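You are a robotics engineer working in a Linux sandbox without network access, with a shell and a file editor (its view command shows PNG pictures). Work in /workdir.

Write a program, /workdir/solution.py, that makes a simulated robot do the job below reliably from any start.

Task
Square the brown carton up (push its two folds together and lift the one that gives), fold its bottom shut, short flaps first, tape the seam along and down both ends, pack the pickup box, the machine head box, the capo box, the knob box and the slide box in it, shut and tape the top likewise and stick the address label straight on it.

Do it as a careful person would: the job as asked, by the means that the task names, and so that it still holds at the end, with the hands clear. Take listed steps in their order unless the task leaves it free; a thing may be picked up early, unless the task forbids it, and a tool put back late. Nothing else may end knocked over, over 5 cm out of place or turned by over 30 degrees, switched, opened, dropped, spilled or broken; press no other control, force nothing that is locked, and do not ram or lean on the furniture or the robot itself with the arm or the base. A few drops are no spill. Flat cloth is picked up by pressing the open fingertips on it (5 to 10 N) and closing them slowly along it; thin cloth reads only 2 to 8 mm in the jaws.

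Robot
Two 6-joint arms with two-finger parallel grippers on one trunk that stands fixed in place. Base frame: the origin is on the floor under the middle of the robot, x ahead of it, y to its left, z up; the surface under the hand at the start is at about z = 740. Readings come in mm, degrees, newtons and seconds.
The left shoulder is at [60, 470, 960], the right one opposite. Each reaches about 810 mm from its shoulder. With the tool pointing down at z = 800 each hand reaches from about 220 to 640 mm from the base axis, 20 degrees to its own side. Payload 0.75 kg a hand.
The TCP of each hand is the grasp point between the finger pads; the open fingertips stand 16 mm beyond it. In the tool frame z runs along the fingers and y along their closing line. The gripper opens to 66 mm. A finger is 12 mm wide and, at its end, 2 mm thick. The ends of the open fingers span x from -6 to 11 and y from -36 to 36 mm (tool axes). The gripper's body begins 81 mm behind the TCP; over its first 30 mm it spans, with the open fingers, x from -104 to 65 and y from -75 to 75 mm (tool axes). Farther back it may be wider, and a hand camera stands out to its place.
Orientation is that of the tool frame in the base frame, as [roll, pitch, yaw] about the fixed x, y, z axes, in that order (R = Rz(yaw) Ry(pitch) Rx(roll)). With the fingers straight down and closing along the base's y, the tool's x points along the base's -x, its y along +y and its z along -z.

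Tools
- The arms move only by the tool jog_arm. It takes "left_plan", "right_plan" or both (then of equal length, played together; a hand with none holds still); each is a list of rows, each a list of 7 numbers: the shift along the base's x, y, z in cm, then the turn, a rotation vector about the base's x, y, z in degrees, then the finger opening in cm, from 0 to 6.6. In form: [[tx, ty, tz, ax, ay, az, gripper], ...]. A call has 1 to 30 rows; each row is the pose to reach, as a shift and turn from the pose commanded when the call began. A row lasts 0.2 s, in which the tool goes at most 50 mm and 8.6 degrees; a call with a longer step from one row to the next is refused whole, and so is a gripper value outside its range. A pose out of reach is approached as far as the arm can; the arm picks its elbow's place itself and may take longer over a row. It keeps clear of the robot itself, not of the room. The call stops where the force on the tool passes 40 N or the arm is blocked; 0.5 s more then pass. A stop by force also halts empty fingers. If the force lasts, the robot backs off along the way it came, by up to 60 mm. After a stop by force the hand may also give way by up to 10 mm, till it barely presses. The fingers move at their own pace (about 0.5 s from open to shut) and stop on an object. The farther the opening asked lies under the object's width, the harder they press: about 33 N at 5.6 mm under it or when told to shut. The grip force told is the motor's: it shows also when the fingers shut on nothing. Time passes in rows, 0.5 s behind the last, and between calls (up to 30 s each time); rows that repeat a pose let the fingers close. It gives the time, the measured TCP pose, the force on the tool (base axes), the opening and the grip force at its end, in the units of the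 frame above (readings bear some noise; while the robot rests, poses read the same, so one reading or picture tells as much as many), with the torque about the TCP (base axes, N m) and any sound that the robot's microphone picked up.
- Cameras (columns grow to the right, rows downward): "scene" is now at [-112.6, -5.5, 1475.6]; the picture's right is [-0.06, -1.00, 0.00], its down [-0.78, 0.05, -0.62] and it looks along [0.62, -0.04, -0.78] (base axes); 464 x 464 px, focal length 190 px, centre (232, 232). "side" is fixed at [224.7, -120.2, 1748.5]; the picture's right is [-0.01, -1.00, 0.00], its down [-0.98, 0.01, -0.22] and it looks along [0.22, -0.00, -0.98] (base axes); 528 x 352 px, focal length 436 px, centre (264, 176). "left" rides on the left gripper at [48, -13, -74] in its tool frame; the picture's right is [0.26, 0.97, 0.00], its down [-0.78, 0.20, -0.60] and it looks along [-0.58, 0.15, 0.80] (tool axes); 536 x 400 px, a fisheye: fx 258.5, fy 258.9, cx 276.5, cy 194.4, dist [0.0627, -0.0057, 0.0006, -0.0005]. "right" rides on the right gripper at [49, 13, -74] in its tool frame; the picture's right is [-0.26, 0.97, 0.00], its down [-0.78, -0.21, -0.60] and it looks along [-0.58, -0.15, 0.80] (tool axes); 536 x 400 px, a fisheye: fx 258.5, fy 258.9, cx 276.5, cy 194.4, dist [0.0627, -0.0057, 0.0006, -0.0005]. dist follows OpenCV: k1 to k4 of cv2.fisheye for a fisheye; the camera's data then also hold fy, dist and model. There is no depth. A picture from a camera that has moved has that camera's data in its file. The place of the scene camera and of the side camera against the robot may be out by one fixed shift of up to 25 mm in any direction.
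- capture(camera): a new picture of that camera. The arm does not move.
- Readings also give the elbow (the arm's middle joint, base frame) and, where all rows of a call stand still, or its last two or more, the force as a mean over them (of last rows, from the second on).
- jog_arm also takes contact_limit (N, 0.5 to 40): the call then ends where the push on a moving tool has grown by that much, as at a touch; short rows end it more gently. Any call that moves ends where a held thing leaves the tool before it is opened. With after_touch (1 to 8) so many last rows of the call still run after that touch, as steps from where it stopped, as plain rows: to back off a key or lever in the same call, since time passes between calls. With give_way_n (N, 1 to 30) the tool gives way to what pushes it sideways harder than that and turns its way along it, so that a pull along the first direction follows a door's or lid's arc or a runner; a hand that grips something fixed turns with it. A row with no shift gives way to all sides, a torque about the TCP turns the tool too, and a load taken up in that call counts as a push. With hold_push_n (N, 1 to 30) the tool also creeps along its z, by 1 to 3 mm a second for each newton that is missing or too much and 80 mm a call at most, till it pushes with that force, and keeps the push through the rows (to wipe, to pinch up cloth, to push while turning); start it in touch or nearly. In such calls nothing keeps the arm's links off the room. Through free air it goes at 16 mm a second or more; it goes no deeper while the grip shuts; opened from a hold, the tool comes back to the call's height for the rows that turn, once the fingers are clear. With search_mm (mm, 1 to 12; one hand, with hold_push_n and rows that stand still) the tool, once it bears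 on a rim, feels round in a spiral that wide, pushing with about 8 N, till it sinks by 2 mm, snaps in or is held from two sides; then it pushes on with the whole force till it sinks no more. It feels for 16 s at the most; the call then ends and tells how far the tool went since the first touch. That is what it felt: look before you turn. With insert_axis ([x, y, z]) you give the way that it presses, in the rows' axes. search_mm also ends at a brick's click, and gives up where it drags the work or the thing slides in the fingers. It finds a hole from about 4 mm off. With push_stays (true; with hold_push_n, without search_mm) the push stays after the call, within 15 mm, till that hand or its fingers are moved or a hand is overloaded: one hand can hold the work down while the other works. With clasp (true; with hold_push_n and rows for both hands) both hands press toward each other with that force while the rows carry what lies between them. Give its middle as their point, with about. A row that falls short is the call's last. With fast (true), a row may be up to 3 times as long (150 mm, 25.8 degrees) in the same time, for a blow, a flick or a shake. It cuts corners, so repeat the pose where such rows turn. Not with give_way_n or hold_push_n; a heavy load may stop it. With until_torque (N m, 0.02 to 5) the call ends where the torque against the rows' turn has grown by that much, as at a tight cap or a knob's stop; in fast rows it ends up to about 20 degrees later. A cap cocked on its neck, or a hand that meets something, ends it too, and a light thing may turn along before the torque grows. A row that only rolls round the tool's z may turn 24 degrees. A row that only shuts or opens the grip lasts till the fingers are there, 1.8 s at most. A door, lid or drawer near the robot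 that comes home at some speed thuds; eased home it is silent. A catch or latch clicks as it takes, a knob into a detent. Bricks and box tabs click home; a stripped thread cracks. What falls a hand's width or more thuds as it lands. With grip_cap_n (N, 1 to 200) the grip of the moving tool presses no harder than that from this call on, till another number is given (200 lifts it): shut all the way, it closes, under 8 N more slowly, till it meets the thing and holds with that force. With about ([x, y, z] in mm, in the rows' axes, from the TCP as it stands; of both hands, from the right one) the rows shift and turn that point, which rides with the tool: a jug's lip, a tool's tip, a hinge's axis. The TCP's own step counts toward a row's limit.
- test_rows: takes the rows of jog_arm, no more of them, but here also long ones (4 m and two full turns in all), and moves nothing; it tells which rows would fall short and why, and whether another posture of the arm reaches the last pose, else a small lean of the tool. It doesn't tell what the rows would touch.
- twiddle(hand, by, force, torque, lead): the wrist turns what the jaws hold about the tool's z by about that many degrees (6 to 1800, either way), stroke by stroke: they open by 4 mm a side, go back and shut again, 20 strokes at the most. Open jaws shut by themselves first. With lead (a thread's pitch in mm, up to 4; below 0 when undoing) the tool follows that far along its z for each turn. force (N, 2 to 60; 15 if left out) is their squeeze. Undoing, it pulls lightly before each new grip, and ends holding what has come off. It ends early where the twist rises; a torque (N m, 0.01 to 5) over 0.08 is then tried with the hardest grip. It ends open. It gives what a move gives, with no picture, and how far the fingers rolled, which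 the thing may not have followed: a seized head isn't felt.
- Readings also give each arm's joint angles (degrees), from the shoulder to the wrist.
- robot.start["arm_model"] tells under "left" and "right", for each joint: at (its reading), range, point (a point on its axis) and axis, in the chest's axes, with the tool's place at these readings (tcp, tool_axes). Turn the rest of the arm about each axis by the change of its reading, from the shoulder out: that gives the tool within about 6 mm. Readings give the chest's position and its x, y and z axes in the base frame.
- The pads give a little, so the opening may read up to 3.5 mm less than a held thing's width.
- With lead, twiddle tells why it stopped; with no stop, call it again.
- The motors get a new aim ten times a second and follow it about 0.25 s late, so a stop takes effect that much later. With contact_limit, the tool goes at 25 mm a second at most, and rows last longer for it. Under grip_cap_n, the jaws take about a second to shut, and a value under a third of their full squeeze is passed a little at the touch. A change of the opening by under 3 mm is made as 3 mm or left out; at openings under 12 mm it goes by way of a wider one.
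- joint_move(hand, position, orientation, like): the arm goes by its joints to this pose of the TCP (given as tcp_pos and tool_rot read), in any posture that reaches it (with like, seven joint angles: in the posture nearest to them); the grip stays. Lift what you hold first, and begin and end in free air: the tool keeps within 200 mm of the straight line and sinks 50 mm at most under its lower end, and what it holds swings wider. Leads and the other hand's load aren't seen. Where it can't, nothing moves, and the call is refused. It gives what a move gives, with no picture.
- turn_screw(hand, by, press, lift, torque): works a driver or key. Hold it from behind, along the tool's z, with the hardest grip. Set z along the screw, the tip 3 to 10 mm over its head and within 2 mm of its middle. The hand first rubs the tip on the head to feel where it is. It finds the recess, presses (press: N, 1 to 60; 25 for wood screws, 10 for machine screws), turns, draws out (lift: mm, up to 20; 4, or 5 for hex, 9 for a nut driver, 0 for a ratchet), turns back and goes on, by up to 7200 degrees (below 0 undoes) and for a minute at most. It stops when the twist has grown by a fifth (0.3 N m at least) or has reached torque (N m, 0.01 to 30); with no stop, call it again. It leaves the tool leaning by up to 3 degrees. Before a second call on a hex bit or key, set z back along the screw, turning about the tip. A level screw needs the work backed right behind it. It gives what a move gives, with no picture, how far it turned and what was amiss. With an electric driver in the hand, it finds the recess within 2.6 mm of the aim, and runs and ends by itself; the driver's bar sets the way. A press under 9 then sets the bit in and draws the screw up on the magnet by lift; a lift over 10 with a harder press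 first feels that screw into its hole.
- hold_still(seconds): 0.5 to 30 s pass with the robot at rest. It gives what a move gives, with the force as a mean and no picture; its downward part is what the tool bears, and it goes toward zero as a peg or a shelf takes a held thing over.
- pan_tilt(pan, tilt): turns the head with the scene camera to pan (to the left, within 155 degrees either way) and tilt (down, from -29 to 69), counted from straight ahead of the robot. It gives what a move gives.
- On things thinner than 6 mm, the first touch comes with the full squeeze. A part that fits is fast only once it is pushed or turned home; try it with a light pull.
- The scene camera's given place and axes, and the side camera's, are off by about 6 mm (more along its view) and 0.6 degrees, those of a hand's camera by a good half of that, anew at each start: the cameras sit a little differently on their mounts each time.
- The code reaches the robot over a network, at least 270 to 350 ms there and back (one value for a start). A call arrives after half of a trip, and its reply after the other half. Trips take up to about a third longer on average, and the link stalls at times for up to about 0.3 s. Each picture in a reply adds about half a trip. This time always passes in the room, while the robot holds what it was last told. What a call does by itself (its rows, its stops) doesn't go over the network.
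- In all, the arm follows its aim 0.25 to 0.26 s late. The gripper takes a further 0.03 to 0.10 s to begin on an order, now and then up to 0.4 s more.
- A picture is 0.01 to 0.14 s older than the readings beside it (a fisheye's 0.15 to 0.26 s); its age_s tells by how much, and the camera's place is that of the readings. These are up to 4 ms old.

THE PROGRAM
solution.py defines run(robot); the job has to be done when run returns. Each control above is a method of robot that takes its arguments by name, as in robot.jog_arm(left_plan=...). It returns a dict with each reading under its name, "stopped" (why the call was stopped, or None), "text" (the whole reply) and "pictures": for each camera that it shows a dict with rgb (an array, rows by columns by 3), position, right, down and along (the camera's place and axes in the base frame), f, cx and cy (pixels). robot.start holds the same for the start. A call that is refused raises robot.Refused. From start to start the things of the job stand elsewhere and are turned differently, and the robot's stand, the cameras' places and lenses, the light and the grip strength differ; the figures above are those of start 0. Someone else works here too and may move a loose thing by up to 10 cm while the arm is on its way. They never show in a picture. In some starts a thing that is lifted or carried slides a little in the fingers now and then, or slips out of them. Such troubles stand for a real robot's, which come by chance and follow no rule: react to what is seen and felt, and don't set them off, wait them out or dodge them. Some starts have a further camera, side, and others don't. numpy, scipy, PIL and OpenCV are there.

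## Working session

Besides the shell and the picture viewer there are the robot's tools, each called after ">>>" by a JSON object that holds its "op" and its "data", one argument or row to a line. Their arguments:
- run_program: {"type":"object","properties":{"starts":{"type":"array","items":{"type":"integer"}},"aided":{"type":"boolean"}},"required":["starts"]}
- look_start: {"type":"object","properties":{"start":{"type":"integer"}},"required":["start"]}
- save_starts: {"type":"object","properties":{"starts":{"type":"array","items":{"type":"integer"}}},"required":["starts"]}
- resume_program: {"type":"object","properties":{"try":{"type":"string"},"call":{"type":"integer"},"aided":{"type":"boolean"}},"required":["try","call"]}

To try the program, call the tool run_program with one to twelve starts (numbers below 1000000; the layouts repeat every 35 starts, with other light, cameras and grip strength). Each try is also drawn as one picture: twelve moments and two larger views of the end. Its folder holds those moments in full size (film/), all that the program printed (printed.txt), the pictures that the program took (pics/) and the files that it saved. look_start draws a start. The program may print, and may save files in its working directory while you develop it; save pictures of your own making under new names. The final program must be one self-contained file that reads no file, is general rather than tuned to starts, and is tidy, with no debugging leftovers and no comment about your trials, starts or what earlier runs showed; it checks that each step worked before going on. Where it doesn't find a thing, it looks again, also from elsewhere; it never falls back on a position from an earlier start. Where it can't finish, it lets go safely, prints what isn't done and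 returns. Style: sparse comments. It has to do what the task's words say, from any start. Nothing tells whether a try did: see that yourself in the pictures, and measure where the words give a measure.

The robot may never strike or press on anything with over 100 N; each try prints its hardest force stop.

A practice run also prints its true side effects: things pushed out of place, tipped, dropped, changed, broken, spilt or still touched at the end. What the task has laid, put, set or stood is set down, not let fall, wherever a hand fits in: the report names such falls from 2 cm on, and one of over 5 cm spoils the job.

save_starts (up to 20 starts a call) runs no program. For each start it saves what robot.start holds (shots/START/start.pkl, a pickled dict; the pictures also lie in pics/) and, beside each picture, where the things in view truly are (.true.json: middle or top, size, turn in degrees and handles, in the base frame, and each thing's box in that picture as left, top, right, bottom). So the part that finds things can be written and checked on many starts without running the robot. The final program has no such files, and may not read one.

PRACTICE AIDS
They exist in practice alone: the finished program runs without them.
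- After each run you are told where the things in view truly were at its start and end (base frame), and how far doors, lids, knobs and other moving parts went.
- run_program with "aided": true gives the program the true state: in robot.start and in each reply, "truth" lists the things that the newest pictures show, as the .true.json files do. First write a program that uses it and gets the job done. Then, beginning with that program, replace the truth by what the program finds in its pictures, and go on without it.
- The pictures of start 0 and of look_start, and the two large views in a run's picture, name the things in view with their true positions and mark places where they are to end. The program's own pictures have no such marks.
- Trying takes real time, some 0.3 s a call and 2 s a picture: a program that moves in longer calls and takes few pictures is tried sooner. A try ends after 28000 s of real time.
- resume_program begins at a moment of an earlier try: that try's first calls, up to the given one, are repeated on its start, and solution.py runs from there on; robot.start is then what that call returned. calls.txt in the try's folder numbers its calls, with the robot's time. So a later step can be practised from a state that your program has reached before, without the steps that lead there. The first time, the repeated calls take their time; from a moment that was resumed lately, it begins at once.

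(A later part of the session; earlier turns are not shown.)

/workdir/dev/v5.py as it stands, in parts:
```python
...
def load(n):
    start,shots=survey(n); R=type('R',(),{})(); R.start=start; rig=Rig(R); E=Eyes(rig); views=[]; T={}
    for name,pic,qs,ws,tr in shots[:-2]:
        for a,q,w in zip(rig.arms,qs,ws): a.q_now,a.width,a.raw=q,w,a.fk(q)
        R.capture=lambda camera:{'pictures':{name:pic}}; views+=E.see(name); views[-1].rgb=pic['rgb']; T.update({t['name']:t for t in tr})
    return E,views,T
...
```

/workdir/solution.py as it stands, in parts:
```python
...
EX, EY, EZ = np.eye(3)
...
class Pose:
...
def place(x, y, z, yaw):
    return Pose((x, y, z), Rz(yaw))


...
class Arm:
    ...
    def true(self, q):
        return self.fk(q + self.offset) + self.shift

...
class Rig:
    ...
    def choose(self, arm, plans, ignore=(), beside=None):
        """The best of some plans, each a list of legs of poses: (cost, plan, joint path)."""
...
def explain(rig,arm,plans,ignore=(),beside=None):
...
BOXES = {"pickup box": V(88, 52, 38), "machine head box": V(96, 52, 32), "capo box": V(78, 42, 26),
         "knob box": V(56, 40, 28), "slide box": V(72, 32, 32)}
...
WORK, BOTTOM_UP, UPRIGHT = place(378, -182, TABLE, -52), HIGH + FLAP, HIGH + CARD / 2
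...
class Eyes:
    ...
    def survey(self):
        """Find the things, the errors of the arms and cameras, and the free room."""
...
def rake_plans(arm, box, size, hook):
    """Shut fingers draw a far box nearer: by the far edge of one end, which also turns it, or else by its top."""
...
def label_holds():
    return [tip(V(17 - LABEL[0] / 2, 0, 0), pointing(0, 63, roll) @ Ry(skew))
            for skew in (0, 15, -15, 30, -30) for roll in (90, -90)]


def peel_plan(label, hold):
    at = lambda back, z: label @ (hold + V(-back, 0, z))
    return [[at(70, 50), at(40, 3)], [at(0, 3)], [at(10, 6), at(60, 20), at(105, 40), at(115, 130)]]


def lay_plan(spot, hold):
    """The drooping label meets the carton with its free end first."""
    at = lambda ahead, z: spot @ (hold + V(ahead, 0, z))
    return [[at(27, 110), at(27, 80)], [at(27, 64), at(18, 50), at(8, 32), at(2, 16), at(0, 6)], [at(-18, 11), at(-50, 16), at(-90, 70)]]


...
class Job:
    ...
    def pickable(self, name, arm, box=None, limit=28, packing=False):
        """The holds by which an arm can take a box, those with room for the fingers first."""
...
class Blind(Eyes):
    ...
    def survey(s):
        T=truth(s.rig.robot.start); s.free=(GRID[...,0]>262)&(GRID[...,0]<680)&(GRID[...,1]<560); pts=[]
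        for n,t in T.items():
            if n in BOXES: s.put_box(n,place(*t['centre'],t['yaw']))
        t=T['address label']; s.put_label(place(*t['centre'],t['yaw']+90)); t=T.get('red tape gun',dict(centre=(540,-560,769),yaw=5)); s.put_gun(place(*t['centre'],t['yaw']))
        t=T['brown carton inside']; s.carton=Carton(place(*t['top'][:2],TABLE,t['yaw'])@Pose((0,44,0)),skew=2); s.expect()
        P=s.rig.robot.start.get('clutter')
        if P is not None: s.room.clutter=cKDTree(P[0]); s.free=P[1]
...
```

```bash
cd /workdir/dev; sed -n 331,645p job.py; cat stub.py dry.py
```

```text
        rig, left, right = self.rig, self.left, self.right
        stop, (_, cradle, leave) = self.set_stop(lambda frame: cradle_plans(frame, self.carton.skew), 45)
        rig.move({left: [stop[1][0], stop[2][0]]}, step=4)
        rig.move({right: cradle}, step=6)
        note(self, 'cradled', left, right)
        rig.move({left: [stop[3][0], stop[3][0] + EZ * 60]}, step=10)
        self.eyes.expect(skew=90)
        rig.begin(left, crease_plans(self.carton.frame), 0, ("carton",))
        rig.settle(left)
        tube = self.eyes.look_at_carton()
        if abs(tube.skew - 90) < 12:
            near, fold, back = rig.begin(left, crease_plans(tube.frame), 0, ("carton",))
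            rig.move({left: near + fold}, step=8)
            note(self, 'creased', left, right)
            rig.move({left: back}, step=12)
            self.eyes.expect(skew=86, flaps=(50, 0, 0, 0))
        rig.move({right: leave}, step=5)

    # -- turning it

    def upend(self):
        rig, arm = self.rig, self.right

        def step(_):
            carton = self.find_carton()
            if carton.standing:
                self.claims.pop("lying" if carton.floored else "flat", None)
                return True
            goal = self.work + EZ * (UPRIGHT if carton.floored else BOTTOM_UP)
            back, (pinch,), carry, (down,), leave = rig.begin(arm, upend_plans(carton, goal), 34, ("carton",))
            rig.settle(arm)
            rig.move({arm: pinch}, step=10)
            if not 0.5 < rig.fingers(arm, 0) < 7 and not DRY:
                rig.fingers(arm, 34)
                rig.move({arm: back})
                return False
            arm.bear(0.1)
            try:
                rig.move({arm: carry}, step=10, swing=4)
                note(self, 'upended', arm)
                rig.move({arm: down - EZ * 2}, step=4)
            finally:
                arm.bear()
                rig.fingers(arm, 34)
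                self.eyes.expect(frame=goal, standing=True)
            rig.move({arm: leave}, step=12)
        self.retry(step, 6, "the carton isn't stood on end")

    def clasp(self, start, end, quarter=0):
        rig = self.rig
        legs = {arm: rig.begin(arm, clasp_plans(arm, start, end, quarter), 0, ("carton",)) for arm in rig.arms}
        rig.move({arm: legs[arm][0][1] for arm in legs})
        rig.settle(*rig.arms)
        for k, size in ((1, 6), (2, 10), (3, 4)):
            rig.move({arm: legs[arm][k] for arm in legs}, step=size, swing=4)
            note(self, f'clasp{k}', *rig.arms)
        rig.move({arm: arm.now for arm in legs}, step=4)
        note(self, 'eased', *rig.arms)
        rig.move({arm: [pose + (arm.aim.p - legs[arm][3][0].p) for pose in legs[arm][4]] for arm in legs}, step=8)
        note(self, 'let go', *rig.arms)

    def find_carton(self):
        """Look at the carton, and set it back if it has got away from where the hands can work on it."""
        for _ in range(3):
            self.eyes.stand_back()
            views = self.eyes.see()
            carton = self.eyes.look_at_carton(views)
            if self.claims:
                self.clear(views)
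            goal = self.work + EZ * (carton.frame.p[2] - TABLE) if carton.standing else self.lying
            gap, twist = carton.frame.gap(goal)
            if gap < 30 and twist < 9 or not (carton.standing or carton.floored):
                break
            middle = EZ * (-45 if carton.standing else WIDE)
            self.clasp(carton.frame + middle, goal + middle)
            self.eyes.expect(frame=goal)
        return carton

    def turn_on_side(self):
        def step(_):
            carton = self.find_carton()
            if not carton.standing:
                return True
            self.clasp(carton.frame - EZ * 64, self.lying @ ON_SIDE, 90)
            self.eyes.expect(frame=self.lying, standing=False, flaps=(0, 0, 0, 0), floored=True)
        self.retry(step, 6, "the carton isn't turned over")

    # -- flaps

    def spread(self):
        rig = self.rig

        def step(_):
            carton = self.find_carton()
            if carton.flaps[2:].max() < -8:
                return True
            legs = {arm: rig.begin(arm, spread_plans(arm, carton.frame, max(angle, -4)), 0, ("carton",))
                    for arm, angle in zip(rig.arms, carton.flaps[:1:-1])}
            rig.settle(*rig.arms)
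            for k in range(3):
                rig.move({arm: legs[arm][k] for arm in legs}, step=8)
                note(self, f'spread{k}', *rig.arms)
            self.eyes.expect(flaps=(0, 0, -18, -18))
        self.retry(step, 5, "the flaps don't stay open")

    def fold_shut(self):
        def step(_):
            carton = self.find_carton()
            if carton.flaps[2:].min() > 40:
                return True
            if carton.flaps[2] < 30:
                self.fold_short_and_near()
            self.fold_far()
        self.retry(step, 6, "the flaps don't stay folded")

    def fold_short_and_near(self):
        rig, left, right, carton = self.rig, self.left, self.right, self.carton
        first = rig.begin(left, short_flap_plans(carton.frame), 66, ("carton",))
        second = rig.begin(right, wedge_plans(carton.frame), 66, ("carton",))
        rig.settle(left, right)
        if carton.flaps[0] > 25:
            rig.move({left: [first[1][1] + EZ * 50] + first[1][2:]}, step=8)
            rig.move({right: second[0][1:] + second[1]}, step=8)
        else:
            rig.move({left: first[0][1:] + first[1], right: second[0][1:] + second[1]}, step=8)
        note(self, 'short flaps', left, right)
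        rig.move({right: second[2]}, step=5)
        note(self, 'wedge', left, right)
        rig.move({left: first[2]}, step=12)
        self.eyes.expect(flaps=(90, 90, *carton.flaps[2:]))
        rig.begin(left, near_flap_plans(carton.frame, carton.flaps[2]), 66, ("carton",))
        carton = self.eyes.look_at_carton()
        if carton.flaps[:2].min() < 72:
            raise Mishap("a short flap has sprung up")

    def fold_far(self):
        rig, left, right = self.rig, self.left, self.right
        near, fold, leave = rig.begin(left, near_flap_plans(self.carton.frame, self.carton.flaps[2]), 66, ("carton",))
        rig.move({left: near[1:] + fold}, step=8)
        note(self, 'near flap', left, right)
        rig.move({right: right.aim + V(0, 0, max(0, self.carton.frame.p[2] + 112 - right.aim.p[2]))}, step=12)
        self.eyes.expect(flaps=(90, 90, 90, self.carton.flaps[3]))
        carton = self.eyes.look_at_carton()
        near, fold, back = rig.begin(right, far_flap_plans(carton.frame, carton.flaps[3]), 0, ("carton",))
        rig.move({right: near[1:] + fold}, step=6)
        note(self, 'far flap', left, right)
        rig.move({right: back}, step=12)
        rig.move({left: leave}, step=8)
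        self.eyes.expect(flaps=(90, 90, 50, 50))

    # -- taping

    def fetch_gun(self):
        rig, arm, gun = self.rig, self.right, self.eyes.look_at_gun()
        rig.begin(arm, gun_plans(gun), 55, ("gun", "table"))
        for slack in (25, 7):
            rig.settle(arm)
            if max(self.eyes.look_at_gun().gap(gun)) > slack:
                raise Mishap("the tape gun has moved")
            gun = self.eyes.gun
            near, grip, lift = min(gun_plans(gun), key=lambda plan: plan[0][1].gap(arm.aim)[1])
            rig.move({arm: near[1] if slack > 10 else grip}, step=10)
        if not 15 < rig.fingers(arm, 0) < 45 and not DRY:
            rig.fingers(arm, 55)
            raise Mishap("the tape gun isn't gripped")
        note(self, 'gun gripped', arm)
        del self.room["gun"], self.room["gun handle"]
        self.hold, self.gun_home = gun.inv() @ arm.now, self.gun_home or gun
        arm.bear(0.5, np.column_stack([self.hold.inv() @ GUN_BALLS[:, :3], GUN_BALLS[:, 3]]))
        rig.move({arm: lift}, step=10)

    def has_gun(self):
        if self.hold and self.right.width < 10 and not DRY:
            self.eyes.put_gun(place(*(self.right.now @ self.hold.inv()).p[:2], self.gun_home.p[2], self.gun_home.yaw))
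            self.right.bear()
            self.hold = None
            self.eyes.stand_back()
        return self.hold is not None

    def return_gun(self, _=0):
        rig, arm = self.rig, self.right
        if not self.has_gun():
            self.fetch_gun()
        tool = self.gun_home @ self.hold
        rig.begin(arm, [[[tool + EZ * 120, tool]]], None, ("table",))
        tool = self.gun_home @ self.eyes.gun_in_hand(arm, self.hold)
        rig.move({arm: tool + EZ * 25})
        rig.settle(arm)
        rig.move({arm: tool - EZ * 3}, step=4)
        arm.bear()
        self.eyes.put_gun(self.gun_home)
        self.hold = self.gun_home = None
        rig.fingers(arm, 55)
        with suppress(Mishap):
            rig.move({arm: tool + EZ * 100})
        return True

    def tape(self):
        self.retry(self.run_tape, 6, "the tape doesn't stick")
        self.retry(self.return_gun, 4, "the tape gun isn't put back")

    def run_tape(self, _):
        rig, left, right, eyes = self.rig, self.left, self.right, self.eyes
        way = lambda: tape_plans(self.carton.frame, self.hold)
        if not self.has_gun():
            self.fetch_gun()
        rig.begin(right, way(), None, ("carton",))
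        self.hold = eyes.gun_in_hand(right, self.hold)
        eyes.look_at_carton()
        near, press, leave = rig.begin(left, span_plans(self.carton.frame), 66, ("carton",))
        rig.settle(left)
        rig.move({left: near[1:] + press}, step=8)
        note(self, 'span', left)
        eyes.expect(flaps=(90, 90, 90, 90))
        if eyes.look_at_carton().flaps[2:].min() < 75:
            raise Mishap("the long flaps aren't pressed down")
        near, start, first, second, off = way()[0]
        rig.move({right: near[:2]}, step=15)
        rig.settle(right)
        rig.sounds.clear()
        for harder in (0, 10, 20):
            rig.move({right: near[2:] + [pose - self.carton.frame.R[:, 0] * harder for pose in start]}, step=4)
            note(self, 'tape', right, roller=True)
            if "rip" in self.heard() or DRY:
                break
        for pose in [first[0] - self.carton.frame.R[:, 0] * harder] + first[1:]: rig.move({right: pose}, step=5, swing=2.5); note(self, 'tape', right, roller=True)
        rig.move({left: leave}, step=8)
        ahead = np.vstack([right.balls(q) for q in right.follow(dense([right.aim] + second + off))[::3]])
        rig.begin(left, steady_plans(self.carton.frame), 0, ("carton",), ahead)
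        eyes.look_at_carton()
        _, press, leave = rig.begin(left, steady_plans(self.carton.frame), 0, ("carton",), ahead)
        rig.move({left: press}, step=6)
        note(self, 'steady', left)
        second, off = way()[0][3:]
        for pose in second: rig.move({right: pose}, step=5, swing=2.5); note(self, 'tape', right, roller=True)
        for pose in off: rig.move({right: pose}, step=8); note(self, 'off', right, roller=True)
        rig.move({left: leave}, step=10)
        self.eyes.stand_back(left)
        return DRY or "snap" in self.heard()

    # -- packing

    def pack(self):
        self.claims.clear()
        for name in BOXES:
            self.retry(lambda _: self.pack_box(name), 8, f"the {name} isn't packed")

    def pack_box(self, name):
        eyes, arm = self.eyes, self.right
        eyes.look_at_boxes()
        size, side = eyes.sizes[name], int(name in STACKS[1])
        floor = sum(eyes.sizes[other][2] for other in STACKS[side] if other in self.packed)

        def goal(watcher=None, hold=None):
            if watcher:
                eyes.look_at_carton()
            return self.carton.frame @ place((2 * side - 1) * (40 + min(16, size[0] / 2 - 18)), 0,
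                                             6 - HIGH + floor + size[2] / 2, end + 180 * (1 - side))

        for hold in self.pickable(name, arm, packing=True):
            end = 0 if hold.p[0] < 0 else 180
            if self.reachable(arm, goal() @ hold, name, ignore=("carton",), height=180):
                self.eyes.stand_back(self.left)
                if self.carry(name, arm, hold, goal, ("carton",)):
                    self.packed[name] = eyes.boxes.pop(name)
                    del self.room[name]
                    return True
                return False
        # The left hand brings it, or else a box that is in the way, to where the right hand can take it.
        centre = V(295, 5)
        others = sorted(set(eyes.boxes) - {name}, key=lambda other: np.linalg.norm(eyes.boxes[other].p[:2] - centre))
        hand_over = lambda limit: self.relocate(
            name, centre, suits=lambda spot: spot.p[1] < 90 and any(self.pickable(name, arm, spot, limit, True)))
        if not (hand_over(12) or any(self.relocate(other, V(380, 300)) for other in others
                                     if np.linalg.norm(eyes.boxes[other].p[:2] - centre) < 140) or hand_over(24)):
            raise Trouble(f"the {name} is out of reach")

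    # -- the label

    def label(self):
        rig, left, right, eyes = self.rig, self.left, self.right, self.eyes
        self.find_carton()
        spot = lambda: self.carton.frame @ Pose((0, -WIDE / 2, CARD / 2))
        cost = lambda hold: (rig.choose(left, [peel_plan(eyes.label, hold)], ("feeder",))[0]
                             + rig.choose(left, [lay_plan(spot(), hold)], ("carton",))[0] + hold.gap(label_holds()[0])[0])
        eyes.look_at_label()
        hold = min(label_holds(), key=cost)
        rig.begin(left, [peel_plan(eyes.label, hold)], 30, ("feeder",))
        rig.settle(left)
        near, pinch, peel = rig.begin(left, [peel_plan(eyes.look_at_label(), hold)], 30, ("feeder",))
        rig.move({left: near[1]}, step=10)
        rig.settle(left)
        rig.move({left: pinch}, step=8)
        rig.fingers(left, 0)
        rig.move({left: peel}, step=6)
        eyes.see()
        near, lay, leave = rig.begin(left, [lay_plan(spot(), hold)], None, ("carton",))
        eyes.look_at_carton()
        near, lay, leave = lay_plan(spot(), hold)
        rig.move({left: near[1]})
        rig.settle(left)
        rig.move({left: lay}, step=6)
        note(self, 'laid', left)
        near, dabs, _ = rig.begin(right, dab_plans(spot(), (46, 30, 14, 0)), 0, ("carton",))
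        rig.move({right: near[1]})
        rig.settle(right)
        rig.move({right: dabs}, step=7)
        rig.fingers(left, 14)
        rig.move({left: leave}, step=5)
        rig.move({right: right.aim + EZ * 25})
        self.eyes.stand_back(left)
        near, dabs, leave = rig.begin(right, dab_plans(spot(), (-7, -17, -28, -39, -50, 7, 22, 38, 52)), 0, ("carton",))
        rig.move({right: near[1:] + dabs + leave}, step=7)
        self.eyes.stand_back()
        eyes.look_at_carton()
def note(job,tag,*arms,roller=False):
    rig=job.rig; F=job.carton.frame; x=''
    if roller: x=f"roller{F.inv()@(job.right.now@job.hold.inv()@ROLLER)} {job.heard().count('rip')}rip {'snap'*job.heard().count('snap')}"
    log(f"{tag} #{rig.robot.n}",*[f"{a.name[0]} e{F.R.T@(a.now.p-a.aim.p)} F{F.R.T@a.force} w{a.width:.0f}" for a in arms],x,'|',re.sub(r' (bw|rw)=[-0-9.]*','',cstate(rig.reply)))
def check(name,m,*more):
    T=Counted.T; s=f"  see {name} #{Counted.last} {m.met:.0f}/{m.missed:.0f}"; p=m.thing
    if name=='carton':
        g=lambda n: T.get('brown carton '+n,{}).get('now'); fl=('left','right','back','front') if p.floored and p.standing else ('left','right','front','back'); t=T.get('brown carton inside')
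        s+=f" {p.frame.p} {p.frame.yaw:.0f} {'S' if p.standing else 'L'} skew {p.skew:.0f}({g('left wall')}) flaps {np.round(p.flaps)}({[g(n+(' top flap' if p.floored else ' bottom flap')) for n in fl]})"
        if t:
            G=place(*t['top'][:2],TABLE,t['yaw']); fr=G@Pose((82*cosd(p.skew),0,0)) if p.standing else G@Pose((0,-44 if p.floored else 44,0))
            s+=f" err{(p.frame.p-fr.p)[:2]} {wrap(p.frame.yaw-fr.yaw):.1f}"
    elif p is not None:
        k,o,per={'gun':('red tape gun',0,360),'label':('address label',90,360)}.get(name,(name,0,180)); t=T.get(k)
        s+=f" {p.p} {p.yaw:.0f}"+(f" err{p.p-t['centre']} {wrap(p.yaw-t['yaw']-o,per):.1f}" if t else '')+' '+' '.join(str(np.round(a,1)) for a in more)
    log(s)
class Blind(Eyes):
    def see(s,*n): return []
    def survey(s):
        T=truth(s.rig.robot.start); s.free=(GRID[...,0]>262)&(GRID[...,0]<680)&(GRID[...,1]<560); pts=[]
        for n,t in T.items():
            if n in BOXES: s.put_box(n,place(*t['centre'],t['yaw']))
        t=T['address label']; s.put_label(place(*t['centre'],t['yaw']+90)); t=T.get('red tape gun',dict(centre=(540,-560,769),yaw=5)); s.put_gun(place(*t['centre'],t['yaw']))
        t=T['brown carton inside']; s.carton=Carton(place(*t['top'][:2],TABLE,t['yaw'])@Pose((0,44,0)),skew=2); s.expect()
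        P=s.rig.robot.start.get('clutter')
        if P is not None: s.room.clutter=cKDTree(P[0]); s.free=P[1]
    def look_at_gun(s): return s.gun
    def look_at_label(s): return s.label
    def gun_in_hand(s,arm,hold): return hold
    def look_at_boxes(s,v=None): pass
    def look_at_box(s,n,arm): return s.boxes[n]
    def box_in_hand(s,n,arm,hold): return hold
    def look_at_carton(s,v=None): s.expect(); return s.carton
FIRST=0
def run(robot):
    global Eyes
    if DRY: Eyes=Blind
    robot=Counted(robot)
    job=restore(robot) if CKPT else Job(robot)
    if DRY: job.eyes.__class__=Blind
    steps=job.steps()
    for k in range(FIRST if FIRST else getattr(job,'next',0),min(len(steps),LAST+1)):
        log('=====',k,steps[k][0],'t',job.rig.reply['clock'],'call',robot.n); steps[k][1]()
        job.next=k+1; checkpoint(str(k+1),job,robot)
# dry run of solution.py against a kinematic mock: dry.py [start] 
import sys,os,pickle,json,runpy,numpy as np
from scipy.spatial.transform import Rotation
n=int(sys.argv[1]) if len(sys.argv)>1 else 20
D=f'/tmp/dry/{n}'; os.makedirs(D,exist_ok=True); os.chdir(D)
if os.path.exists('log.txt'): os.remove('log.txt')
M=runpy.run_path('/tmp/dry/solution.py'); G=M['run'].__globals__
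G['DRY']=True
start=pickle.load(open(f'/workdir/shots/{n}/start.pkl','rb'))
T={}
for c in start['pictures']:
    for t in json.load(open(f'/workdir/shots/{n}/pics/000_{c}.true.json'))['things']: T[t['name']]=t
g=pickle.load(open('/workdir/dev/guns.pkl','rb'))[n]; T['red tape gun']=dict(name='red tape gun',centre=g[0],yaw=g[1])
start['truth']=list(T.values())
class Refused(Exception): pass
class Mock:
    Refused=Refused
    def __init__(s):
        s.start=start; s.last=dict(start); s.arms={h:G['Arm'](h,start) for h in ('left','right')}
        if G.get('CKPT'):
            o=G['restore'](G['Counted'](s)); rig=getattr(o,'rig',o); s.arms={a.name:a for a in rig.arms}; s.last=dict(rig.reply); s.start=s.last
        for a in s.arms.values(): a.cargo=np.zeros((0,4)); a.offset=np.zeros(6); a.shift=np.zeros(3)
    def out(s):
        r=dict(s.last); r['stopped']=None; r['text']=''; r['pictures']={}; return r
    def set(s,a,pose,near):
        q=a.ik(pose,near)
        if q is None: q=near
        a.way=np.clip(a.way+(q-a.__dict__.get('qc',q))/0.15,-1,1); a.qc=q
        a.sent=pose; a.q=q; q=q-a.lead(q,a.way); p=a.fk(q)
        s.last[a.name+'_joint angles']=np.insert(q,2,0).tolist(); s.last[a.name+'_tcp_pos']=p.p.tolist(); s.last[a.name+'_tool_rot']=Rotation.from_matrix(p.R).as_euler('xyz',degrees=True).tolist()
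    def jog_arm(s,left_plan=None,right_plan=None,**kw):
        for h,plan in (('left',left_plan),('right',right_plan)):
            if plan is None: continue
            a=s.arms[h]; base=a.sent; prev=base; s.last['clock']+=0.2*len(plan)
            for r in plan:
                pose=G['Pose'](base.p+np.array(r[:3])*10,G['turn'](r[3:6])@base.R); d,an=prev.gap(pose)
                if (d>50 or an>8.6) and not kw.get('fast'): raise Refused(f'{h} step {d:.0f} {an:.1f}')
                prev=pose; s.set(a,pose,a.q)
            c=G['clearance'](*[b.balls(b.q) for b in s.arms.values()])
            if c<15: print('arms close',round(c),h,a.fk(a.q).p)
            s.last[h+'_gripper_width']=plan[-1][6]*10 or G.get('HELD',0)
        s.last['clock']+=0.9
        return s.out()
    def joint_move(s,hand,position,orientation,like=None):
        a=s.arms[hand]; s.set(a,G['Pose'](position,Rotation.from_euler('xyz',orientation,degrees=True).as_matrix()),np.array(like)[[0,1,3,4,5,6]] if like else a.q); return s.out()
    def hold_still(s,seconds): return s.out()
    def pan_tilt(s,**k): return s.out()
    def capture(s,camera): return {'pictures':{camera:start['pictures'][camera]},'truth':s.last['truth'],'text':'','stopped':None}
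m=Mock(); M['run'](m); print('dry ok, clock',round(m.last['clock']))
```

```bash
cd /workdir/dev; cat aid.py | sed -n 1,107p; cat dbg.py; for n in 31 28 8; do echo "--- $n"; grep "WHY\|^site\|MISH" /tmp/dry/$n/log.txt | cut -c1-260 | tail -6; done
```

```text
import pickle
np.set_printoptions(precision=1,suppress=True,linewidth=200)
def truth(r): return {t['name']:t for t in r.get('truth',[])}
def cstate(r):
    T=truth(r); s=''
    c=T.get('brown carton')
    if c: s+=f"C{[int(x) for x in c['centre']]} yaw{c['yaw']:.0f} tilt{c['tilt']} "
    for n,t in sorted(T.items()):
        if 'now' in t and 'carton' in n: s+=''.join(w[0] for w in n.split()[2:])+f"={t['now']:g} "
    return s
def log(*a):
    with open('log.txt','a') as f: print(*a,file=f)
def show(rig,tag,*arms):
    log(f"{tag} t{rig.reply['clock']:.0f}",*[f"{a.name[0]}{a.now.p} e{a.now.p-a.aim.p} F{a.force} w{a.width}" for a in arms],'|',cstate(rig.reply), *[l for l in rig.reply['text'].split('\n') if 'sound' in l or 'heard' in l])
def snap(rig,*cams):
    for c in cams: r=rig.robot.capture(camera=c)
    return r
def goto(rig,goals,grip=None):
    for a,p in goals.items():
        q=a.ik(p,a.q)
        if q is None: raise Trouble(f'{a.name} no ik {p.p}')
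        rig.travel(a,q,grip)
CAMT={'left':Pose(V(48,-13,-74),axes(V(-0.58,0.15,0.80),x=V(0.26,0.97,0))),'right':Pose(V(49,13,-74),axes(V(-0.58,-0.15,0.80),x=V(-0.26,0.97,0)))}
def look(h,target,along,dist,up):
    return Pose(target-unit(along)*dist,axes(along,y=np.asarray(up,float)))@CAMT[h].inv()
import io, base64
class Counted:
    T={}; last=0; R=None
    def __init__(s,robot,n=0): s._r=robot; s.n=n; s.start=robot.start; s.Refused=robot.Refused
    def __getattr__(s,k):
        f=getattr(s._r,k)
        def g(**kw):
            s.n+=1; Counted.last=s.n; r=f(**kw)
            if k!='capture': Counted.T={}; Counted.R={q:v for q,v in r.items() if q.startswith(('left','right'))}
            else:
                Counted.T.update(truth(r))
                with open('looks.pkl','ab') as o: pickle.dump((s.n,kw['camera'],Counted.R,r.get('truth')),o)
            return r
        return g
def checkpoint(name,obj,robot):
    class P(pickle.Pickler):
        def persistent_id(s,o):
            if o is robot: return 'robot'
            if isinstance(o,type) and globals().get(o.__name__) is o and o.__module__==Pose.__module__: return o.__name__
            if isinstance(o,np.ndarray) and o.dtype==np.uint8 and o.size>200000: return 'none'
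    with open(f'ck_{name}.pkl','wb') as f:
        pickle.dump(robot.n,f); P(f).dump(obj)
    log('CHECKPOINT',name,robot.n)
def restore(robot):
    class U(pickle.Unpickler):
        def persistent_load(s,k): return robot if k=='robot' else None if k=='none' else globals()[k]
    f=io.BytesIO(base64.b64decode(CKPT)); robot.n=pickle.load(f)
    o=U(f).load(); rig=getattr(o,'rig',o)
    return o
def cal20(rig):
    L,R=rig.arms
    L.offset,L.shift=V(0.31,0.33,-0.47,-1.32,-0.31,-1.17),V(-3.56,-1.61,-0.31)
    R.offset,R.shift=V(0.95,-0.05,0.29,-3.31,1.71,2.29),V(6.71,3.86,0.81)
def view(arm,target,along,dist,zmin=800,avoid=()):
    """feasible pose whose camera sits at target-along*dist and looks roughly at target"""
    best=None
    for extra in (0,40,80,120,160,220):
      for roll in range(-180,180,20):
        for ax in (0,15,30,-15):
          for ay in (0,20,-20):
            P=look(arm.name,target,along,dist+extra,EZ if abs(unit(along)[2])<0.95 else EX)
            C=P@CAMT[arm.name]; C=C@Pose((0,0,0),Rz(roll)@Rx(-ax)@Ry(ay)); P=C@CAMT[arm.name].inv()
            pts=P@np.array([[0,36,16],[0,-36,16],[65,0,-62],[-104,0,-100],[-104,0,-150],[0,75,-81],[0,-75,-81],[0,0,-200.]])
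            if pts[:,2].min()<zmin: continue
            q=arm.ik(P,arm.q)
            if q is None or np.any(q<Q_LOW+5) or np.any(q>Q_HIGH-5): continue
            if any(clearance(arm.balls(q),b)<10 for b in avoid): continue
            cost=extra*0.5+abs(roll)*0.2+abs(ax)+abs(ay)+np.abs(q-arm.q).max()*0.1
            if best is None or cost<best[0]: best=(cost,P)
      if best: return best[1]
    raise Trouble('no view')
def start_for(arm,poses):
    ok=[q for q in arm.postures(poses[0]) if arm.follow(dense(poses),q) is not None]
    return min(ok,key=lambda q:np.abs(q-arm.q).max(),default=None)
DRY=False
def why(rig,arm,poses,ignore=()):
    poses=dense(poses)
    if not arm.postures(poses[0]): print('no posture; wrist dist',np.linalg.norm(poses[0].p-poses[0].R[:,2]*HAND-arm.shoulder))
    for first in arm.postures(poses[0]):
        path=arm.follow(poses,first)
        if path is None: print('cannot follow from',first); continue
        Q=np.array(path); gaps={}
        for n in rig.room:
            if n in ignore: continue
            g=gauge([rig.room[n]]); gaps[n]=round(min(g(arm.balls(q)).min() for q in path))
        o=rig.other(arm); gaps['arm']=round(min(clearance(arm.balls(q),o.balls(o.q)) for q in path))
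        print(Q[0],Q[-1],'slack',round(min((Q-Q_LOW).min(),(Q_HIGH-Q).min())),'jerk',round(np.abs(np.diff(Q,axis=0)).max(initial=0)),{k:g for k,g in gaps.items() if g<25})
def explain(rig,arm,plans,ignore=(),beside=None):
    out=[]
    for plan in plans:
        poses=dense(sum(plan,[])); rs=[]
        for first in arm.postures(poses[0]):
            path=arm.follow(poses,first)
            if path is None:
                k=next(i for i in range(len(poses)) if arm.follow(poses[:i+1],first) is None); rs.append((-50,f'follow{k}/{len(poses)}'+('far' if np.linalg.norm(poses[k].p-poses[k].R[:,2]*HAND-arm.shoulder)>603 else ''))); continue
            Q=np.array(path); B=[arm.balls(q) for q in path]; A=np.vstack(B); g={n:gauge([b])(A).min() for n,b in rig.room.items() if not n.startswith(ignore)}
            g['clutter']=(rig.room.clutter.query(A[:,:3])[0]-A[:,3]).min(); g['elbow']=min(map(arm.elbow_room,B)); S=np.minimum(Q-Q_LOW,Q_HIGH-Q).min(0); g[f'q{S.argmin()}']=S.min()-8; g['jerk']=21-np.abs(np.diff(Q,axis=0)).max(initial=0)
            if beside is not None: g['arm']=clearance(A,beside)+10
            k=min(g,key=g.get); rs.append((g[k],f'{k}{g[k]:.0f}'))
        out.append(max(rs,default=(-99,'far' if np.linalg.norm(poses[0].p-poses[0].R[:,2]*HAND-arm.shoulder)>603 else 'limits')))
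    return ' '.join(dict.fromkeys(s for _,s in sorted(out,reverse=True)))[:200]
# run dry.py n, then on failure exec a snippet with the failing frames' locals
import sys,traceback
code=sys.argv[2]; sys.argv=sys.argv[:2]; NS={}
try: exec(open('/workdir/dev/dry.py').read(),NS)
except Exception as e:
    L=dict(NS['G']); tb=e.__traceback__
    while tb:
        if 'solution' in tb.tb_frame.f_code.co_filename: L.update(tb.tb_frame.f_locals)
        tb=tb.tb_next
    print('FAILED',e); exec(code,L)
--- 31
site standing 16 [ 366. -182.  740.] -52 108
site lying 10 [ 452. -170.  740.] -66 56
site flat 60 [ 350. -160.  740.] -100 15
WHY far
--- 28
site standing 17 [ 366. -182.  740.] -52 71
site lying 31 [ 452. -170.  740.] -66 55
site flat 88 [ 350. -205.  740.] -96 40
--- 8
WHY follow1/12 limits
MISHAP the right arm can't work at [ 527. -481.  919.]
WHY follow1/12 limits
MISHAP the right arm can't work at [ 527. -481.  919.]
WHY follow1/12 limits
MISHAP the right arm can't work at [ 527. -481.  919.]
```

```bash
cd /workdir/dev; export OMP_NUM_THREADS=1 OPENBLAS_NUM_THREADS=1; python3 -c "
import pickle,numpy as np
g=pickle.load(open('guns.pkl','rb'))
print(' '.join(f'{n}:({v[0][0]:.0f},{v[0][1]:.0f}){v[1]:.0f}' for n,v in (g.items() if isinstance(g,dict) else enumerate(g))))"; grep "=====" /tmp/dry/8/log.txt | tail -1; grep "=====" /tmp/dry/31/log.txt | tail -1;  tail -12 /tmp/dry/28/log.txt | cut -c1-200
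```

```text
0:(465,-669)-4 1:(540,-580)-3 2:(420,-468)6 3:(514,-664)26 4:(491,-607)14 5:(491,-689)11 6:(627,-691)1 7:(516,-680)-14 8:(579,-464)-1 9:(496,-655)0 10:(522,-755)21 11:(527,-546)21 12:(465,-519)-3 13:(491,-591)-9 14:(485,-514)32 15:(507,-621)10 16:(424,-674)-4 17:(485,-690)11 18:(465,-570)-9 19:(586,-551)6 20:(578,-502)6 21:(451,-508)11 22:(542,-555)-3 23:(454,-550)-7 24:(432,-492)33 25:(440,-594)6 26:(447,-743)12 27:(462,-554)10 28:(489,-588)12 29:(442,-618)9 30:(534,-600)9 31:(438,-669)6 32:(520,-576)-6 33:(480,-444)15 34:(409,-616)11
===== 5 tape the bottom t 360.29999999999956 call 113
===== 12 stick the label on t 1247.6000000000013 call 424
begin right 1.7 [0] 18 [ 33.1   6.8 128.4   0.   36.7  -0. ]
drag0 #54 r e[-0.  0.  0.] F[-0.7  0.6  0.1] w40  | C[399, -170, 742] yaw-81 tilt0 bbf=0 fbf=0 ftf=0 lbf=0 ltf=0 lw=2 
drag1 #55 r e[ 0.3 -0.7 -0.3] F[-0.7  0.6  0.1] w40  | C[399, -170, 742] yaw-81 tilt0 bbf=0 fbf=0 ftf=0 lbf=0 ltf=0 lw=2 
drag2 #56 r e[ 0.  -0.   0.1] F[-0.7  0.6  0.1] w40  | C[399, -170, 742] yaw-81 tilt0 bbf=0 fbf=0 ftf=0 lbf=0 ltf=0 lw=2 
drag3 #57 r e[ 0.1 -0.1 -0. ] F[-0.7  0.6  0.1] w40  | C[399, -170, 742] yaw-81 tilt0 bbf=0 fbf=0 ftf=0 lbf=0 ltf=0 lw=2 
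begin right 1.7 [0] 20 [ -23.    -8.7   99.6   32.1  102.8 -103.8]
in the way ['slide box'] [('slide box', array([653., 108., 756.]), -142)]
begin right 1.7 [0] 18 [ 33.1   6.8 128.4   0.   36.7  -0. ]
drag0 #60 r e[-0.  0.  0.] F[-0.7  0.6  0.1] w40  | C[399, -170, 742] yaw-81 tilt0 bbf=0 fbf=0 ftf=0 lbf=0 ltf=0 lw=2 
drag1 #61 r e[ 0.3 -0.7 -0.3] F[-0.7  0.6  0.1] w40  | C[399, -170, 742] yaw-81 tilt0 bbf=0 fbf=0 ftf=0 lbf=0 ltf=0 lw=2 
drag2 #62 r e[ 0.  -0.   0.1] F[-0.7  0.6  0.1] w40  | C[399, -170, 742] yaw-81 tilt0 bbf=0 fbf=0 ftf=0 lbf=0 ltf=0 lw=2 
drag3 #63 r e[ 0.1 -0.1 -0. ] F[-0.7  0.6  0.1] w40  | C[399, -170, 742] yaw-81 tilt0 bbf=0 fbf=0 ftf=0 lbf=0 ltf=0 lw=2 
```

```bash
cd /workdir/dev; export OMP_NUM_THREADS=1 OPENBLAS_NUM_THREADS=1; cat > /tmp/lab.py <<'E'
import runpy,pickle,json,numpy as np
G=runpy.run_path('/tmp/dry/solution.py')['run'].__globals__; globals().update(G)
for n in range(35):
    start=pickle.load(open(f'/workdir/shots/{n}/start.pkl','rb')); T={}
    for c in start['pictures']:
        for t in json.load(open(f'/workdir/shots/{n}/pics/000_{c}.true.json'))['things']: T[t['name']]=t
    class R: pass
    R.start=start; rig=Rig(R); t=T['address label']; L=place(*t['centre'],t['yaw']+90)
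    cs=[[round(min(99,rig.choose(a,[peel_plan(L,h)])[0])) for h in label_holds()] for a in rig.arms]
    if min(cs[0][:2])>8: print(n,L.p[:2],round(L.yaw),cs)
spot=WORK+EZ*UPRIGHT; spot=spot@Pose((0,-41,1.6))
for yaw in (0,90,180,-90):
    print(yaw,[[round(min(99,rig.choose(a,[lay_plan(spot@place(0,0,0,yaw),h)])[0])) for h in label_holds()] for a in rig.arms])
E
python3 /tmp/lab.py
```

```text
0 [538.  56.] 30 [[99, 99, 99, 5, 4, 99, 99, 3, 1, 99], [2, 2, 4, 2, 2, 4, 2, 11, 13, 2]]
1 [604.  77.] 29 [[99, 99, 99, 7, 6, 99, 99, 3, 1, 99], [7, 7, 10, 99, 99, 11, 7, 99, 99, 7]]
6 [594.  35.] 11 [[9, 10, 99, 2, 1, 99, 99, 2, 2, 99], [6, 5, 2, 99, 99, 2, 3, 99, 99, 4]]
31 [578. -27.] 19 [[99, 99, 99, 99, 99, 99, 99, 6, 5, 99], [2, 2, 2, 1, 2, 2, 2, 8, 9, 2]]
0 [[4, 4, 13, 99, 99, 14, 99, 1, 2, 99], [6, 4, 14, 99, 99, 13, 26, 99, 99, 24]]
90 [[99, 99, 99, 99, 99, 99, 99, 99, 99, 99], [99, 99, 99, 99, 99, 99, 99, 99, 99, 99]]
180 [[99, 99, 99, 99, 99, 99, 99, 99, 99, 99], [1, 2, 9, 2, 1, 10, 99, 2, 1, 99]]
-90 [[99, 99, 99, 99, 99, 99, 99, 99, 99, 99], [99, 99, 99, 99, 99, 99, 99, 99, 99, 99]]
```

```bash
cd /workdir/dev; export OMP_NUM_THREADS=1 OPENBLAS_NUM_THREADS=1; (python3 dbg.py 31 "
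for h in label_holds()[3:9]: print(explain(rig,left,[peel_plan(eyes.label,h)],('feeder',)),'|',explain(rig,left,[lay_plan(spot(),h)],('carton',)))
print(self.carton.block()[0].p,self.carton.block()[1])" 2>&1 | tail -8) & python3 dbg.py 28 "
self=job; now=self.carton.frame; print(now.p,now.yaw,goal.p,goal.yaw)
for a,x in ((self.left,-70),(self.right,190)): print(explain(self.rig,a,drag_plans(a,now,goal,x),('table','carton')))" 2>&1 | tail -4; wait
```

```text
During handling of the above exception, another exception occurred:

Traceback (most recent call last):
  File "/workdir/dev/dbg.py", line 10, in <module>
    print('FAILED',e); exec(code,L)
                       ~~~~^^^^^^^^
  File "<string>", line 3, in <module>
AttributeError: 'Rig' object has no attribute 'carton'
FAILED the flat carton doesn't slide
[ 328.6 -205.6  740. ] -81.0 [ 350. -205.  740.] -96.00000000000001
q1-5 follow7/14 limits far
jerk16 jerk4 jerk3 jerk0 jerk-1 jerk-8 stand-9 follow8/14 limits
```

```bash
cd /workdir/dev; export OMP_NUM_THREADS=1 OPENBLAS_NUM_THREADS=1; python3 dbg.py 31 "
eyes=job.eyes
for h in label_holds()[3:9]: print(explain(rig,left,[peel_plan(eyes.label,h)],('feeder',)),'|',explain(rig,left,[lay_plan(spot(),h)],('carton',)))
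print(job.carton.block()[0].p,job.carton.block()[1])" 2>&1 | tail -8
```

```text
FAILED the left arm can't work at [418. -82. 952.]
follow5/16 | follow4/14
follow5/16 | follow4/14
far | stand3
far | far
carton-35 | jerk11
carton-35 | jerk11
[ 366.  -182.   792.1] [258.5 168.7 105. ]
```

```bash
cd /workdir/dev; export OMP_NUM_THREADS=1 OPENBLAS_NUM_THREADS=1; cat > /tmp/rk.py <<'E'
import runpy,pickle,json,numpy as np
G=runpy.run_path('/tmp/dry/solution.py')['run'].__globals__; globals().update(G)
for n in range(35):
    start=pickle.load(open(f'/workdir/shots/{n}/start.pkl','rb')); T={}
    for c in start['pictures']:
        for t in json.load(open(f'/workdir/shots/{n}/pics/000_{c}.true.json'))['things']: T[t['name']]=t
    g=pickle.load(open('/workdir/dev/guns.pkl','rb'))[n]; T['red tape gun']=dict(name='red tape gun',centre=g[0],yaw=g[1]); start['truth']=list(T.values())
    class R: pass
    R.start=start; J=Job(R); J.eyes.__class__=Blind; J.eyes.survey()
    for name in BOXES:
        if not any(any(J.pickable(name,a)) for a in J.rig.arms):
            b=J.eyes.boxes[name]; f=J.room['feeder'][0]
            ok=[round(min(99,J.rig.choose(a,rake_plans(a,b,BOXES[name],h),('table',name))[0])) for h in (1,0) for a in J.rig.arms]
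            print(n,name,b.p[:2],round(b.yaw),'feeder',f.p[:2],round(f.yaw),ok, '' if min(ok)<99 else [explain(J.rig,a,rake_plans(a,b,BOXES[name],0),('table',name))[:50] for a in J.rig.arms])
E
python3 /tmp/rk.py
```

```text
0 slide box [606. -84.] -89 feeder [550.1  63. ] 30 [99, 8, 99, 4] 
2 knob box [666. 139.] -137 feeder [597.9 271.1] -8 [99, 99, 25, 99] 
7 capo box [620. -61.] -89 feeder [610.5  96.1] -16 [99, 25, 99, 12] 
8 slide box [591. 120.] 82 feeder [560.8 247.2] 9 [99, 99, 99, 99] ['feeder-25 feeder-28 feeder-30 feeder-31 feeder-35 ', 'far']
9 slide box [606. -99.] 149 feeder [621.  32.] 4 [99, 7, 99, 3] 
10 slide box [ 642. -175.] 131 feeder [610.7  40.3] -11 [99, 8, 99, 4] 
12 slide box [589.  50.] 34 feeder [542.  229.7] 3 [22, 99, 13, 16] 
13 slide box [ 669. -123.] -25 feeder [621.   83.8] -31 [99, 19, 99, 10] 
14 slide box [616.  55.] 135 feeder [570.8 181.6] -10 [99, 99, 99, 99] ['feeder-25 feeder-30 feeder-35 feeder-37 feeder-38 ', 'far']
15 slide box [619. -41.] 165 feeder [584. 120.] 0 [99, 19, 99, 8] 
17 knob box [ 654. -163.] 76 feeder [584.  20.] 0 [99, 11, 99, 7] 
18 capo box [568.  -8.] -5 feeder [537.   93.5] 2 [99, 33, 99, 9] 
20 slide box [621. -58.] -55 feeder [593.8 271.8] -9 [99, 45, 99, 15] 
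22 slide box [611.  70.] -28 feeder [532.9 183.5] -6 [99, 99, 99, 99] ['feeder-25 feeder-30 feeder-35 feeder-37 feeder-38 ', 'far']
24 slide box [550. 118.] 58 feeder [519.9 247.5] -6 [20, 99, 27, 99] 
28 slide box [653. 108.] -142 feeder [472.  78.] 0 [99, 99, 99, 99] ['feeder-13 feeder-14 feeder-16 feeder-23 feeder-24 ', 'far']
31 slide box [ 643. -151.] -94 feeder [591.2 -22.4] 19 [99, 13, 99, 7] 
32 slide box [592.  52.] -91 feeder [534. 170.] 0 [99, 99, 99, 24] 
33 slide box [600.  93.] -94 feeder [640.7 214.7] 11 [99, 99, 99, 99] ['machine head box-10 feeder-12 feeder-14 feeder-16 ', 'follow2/12 far']
```

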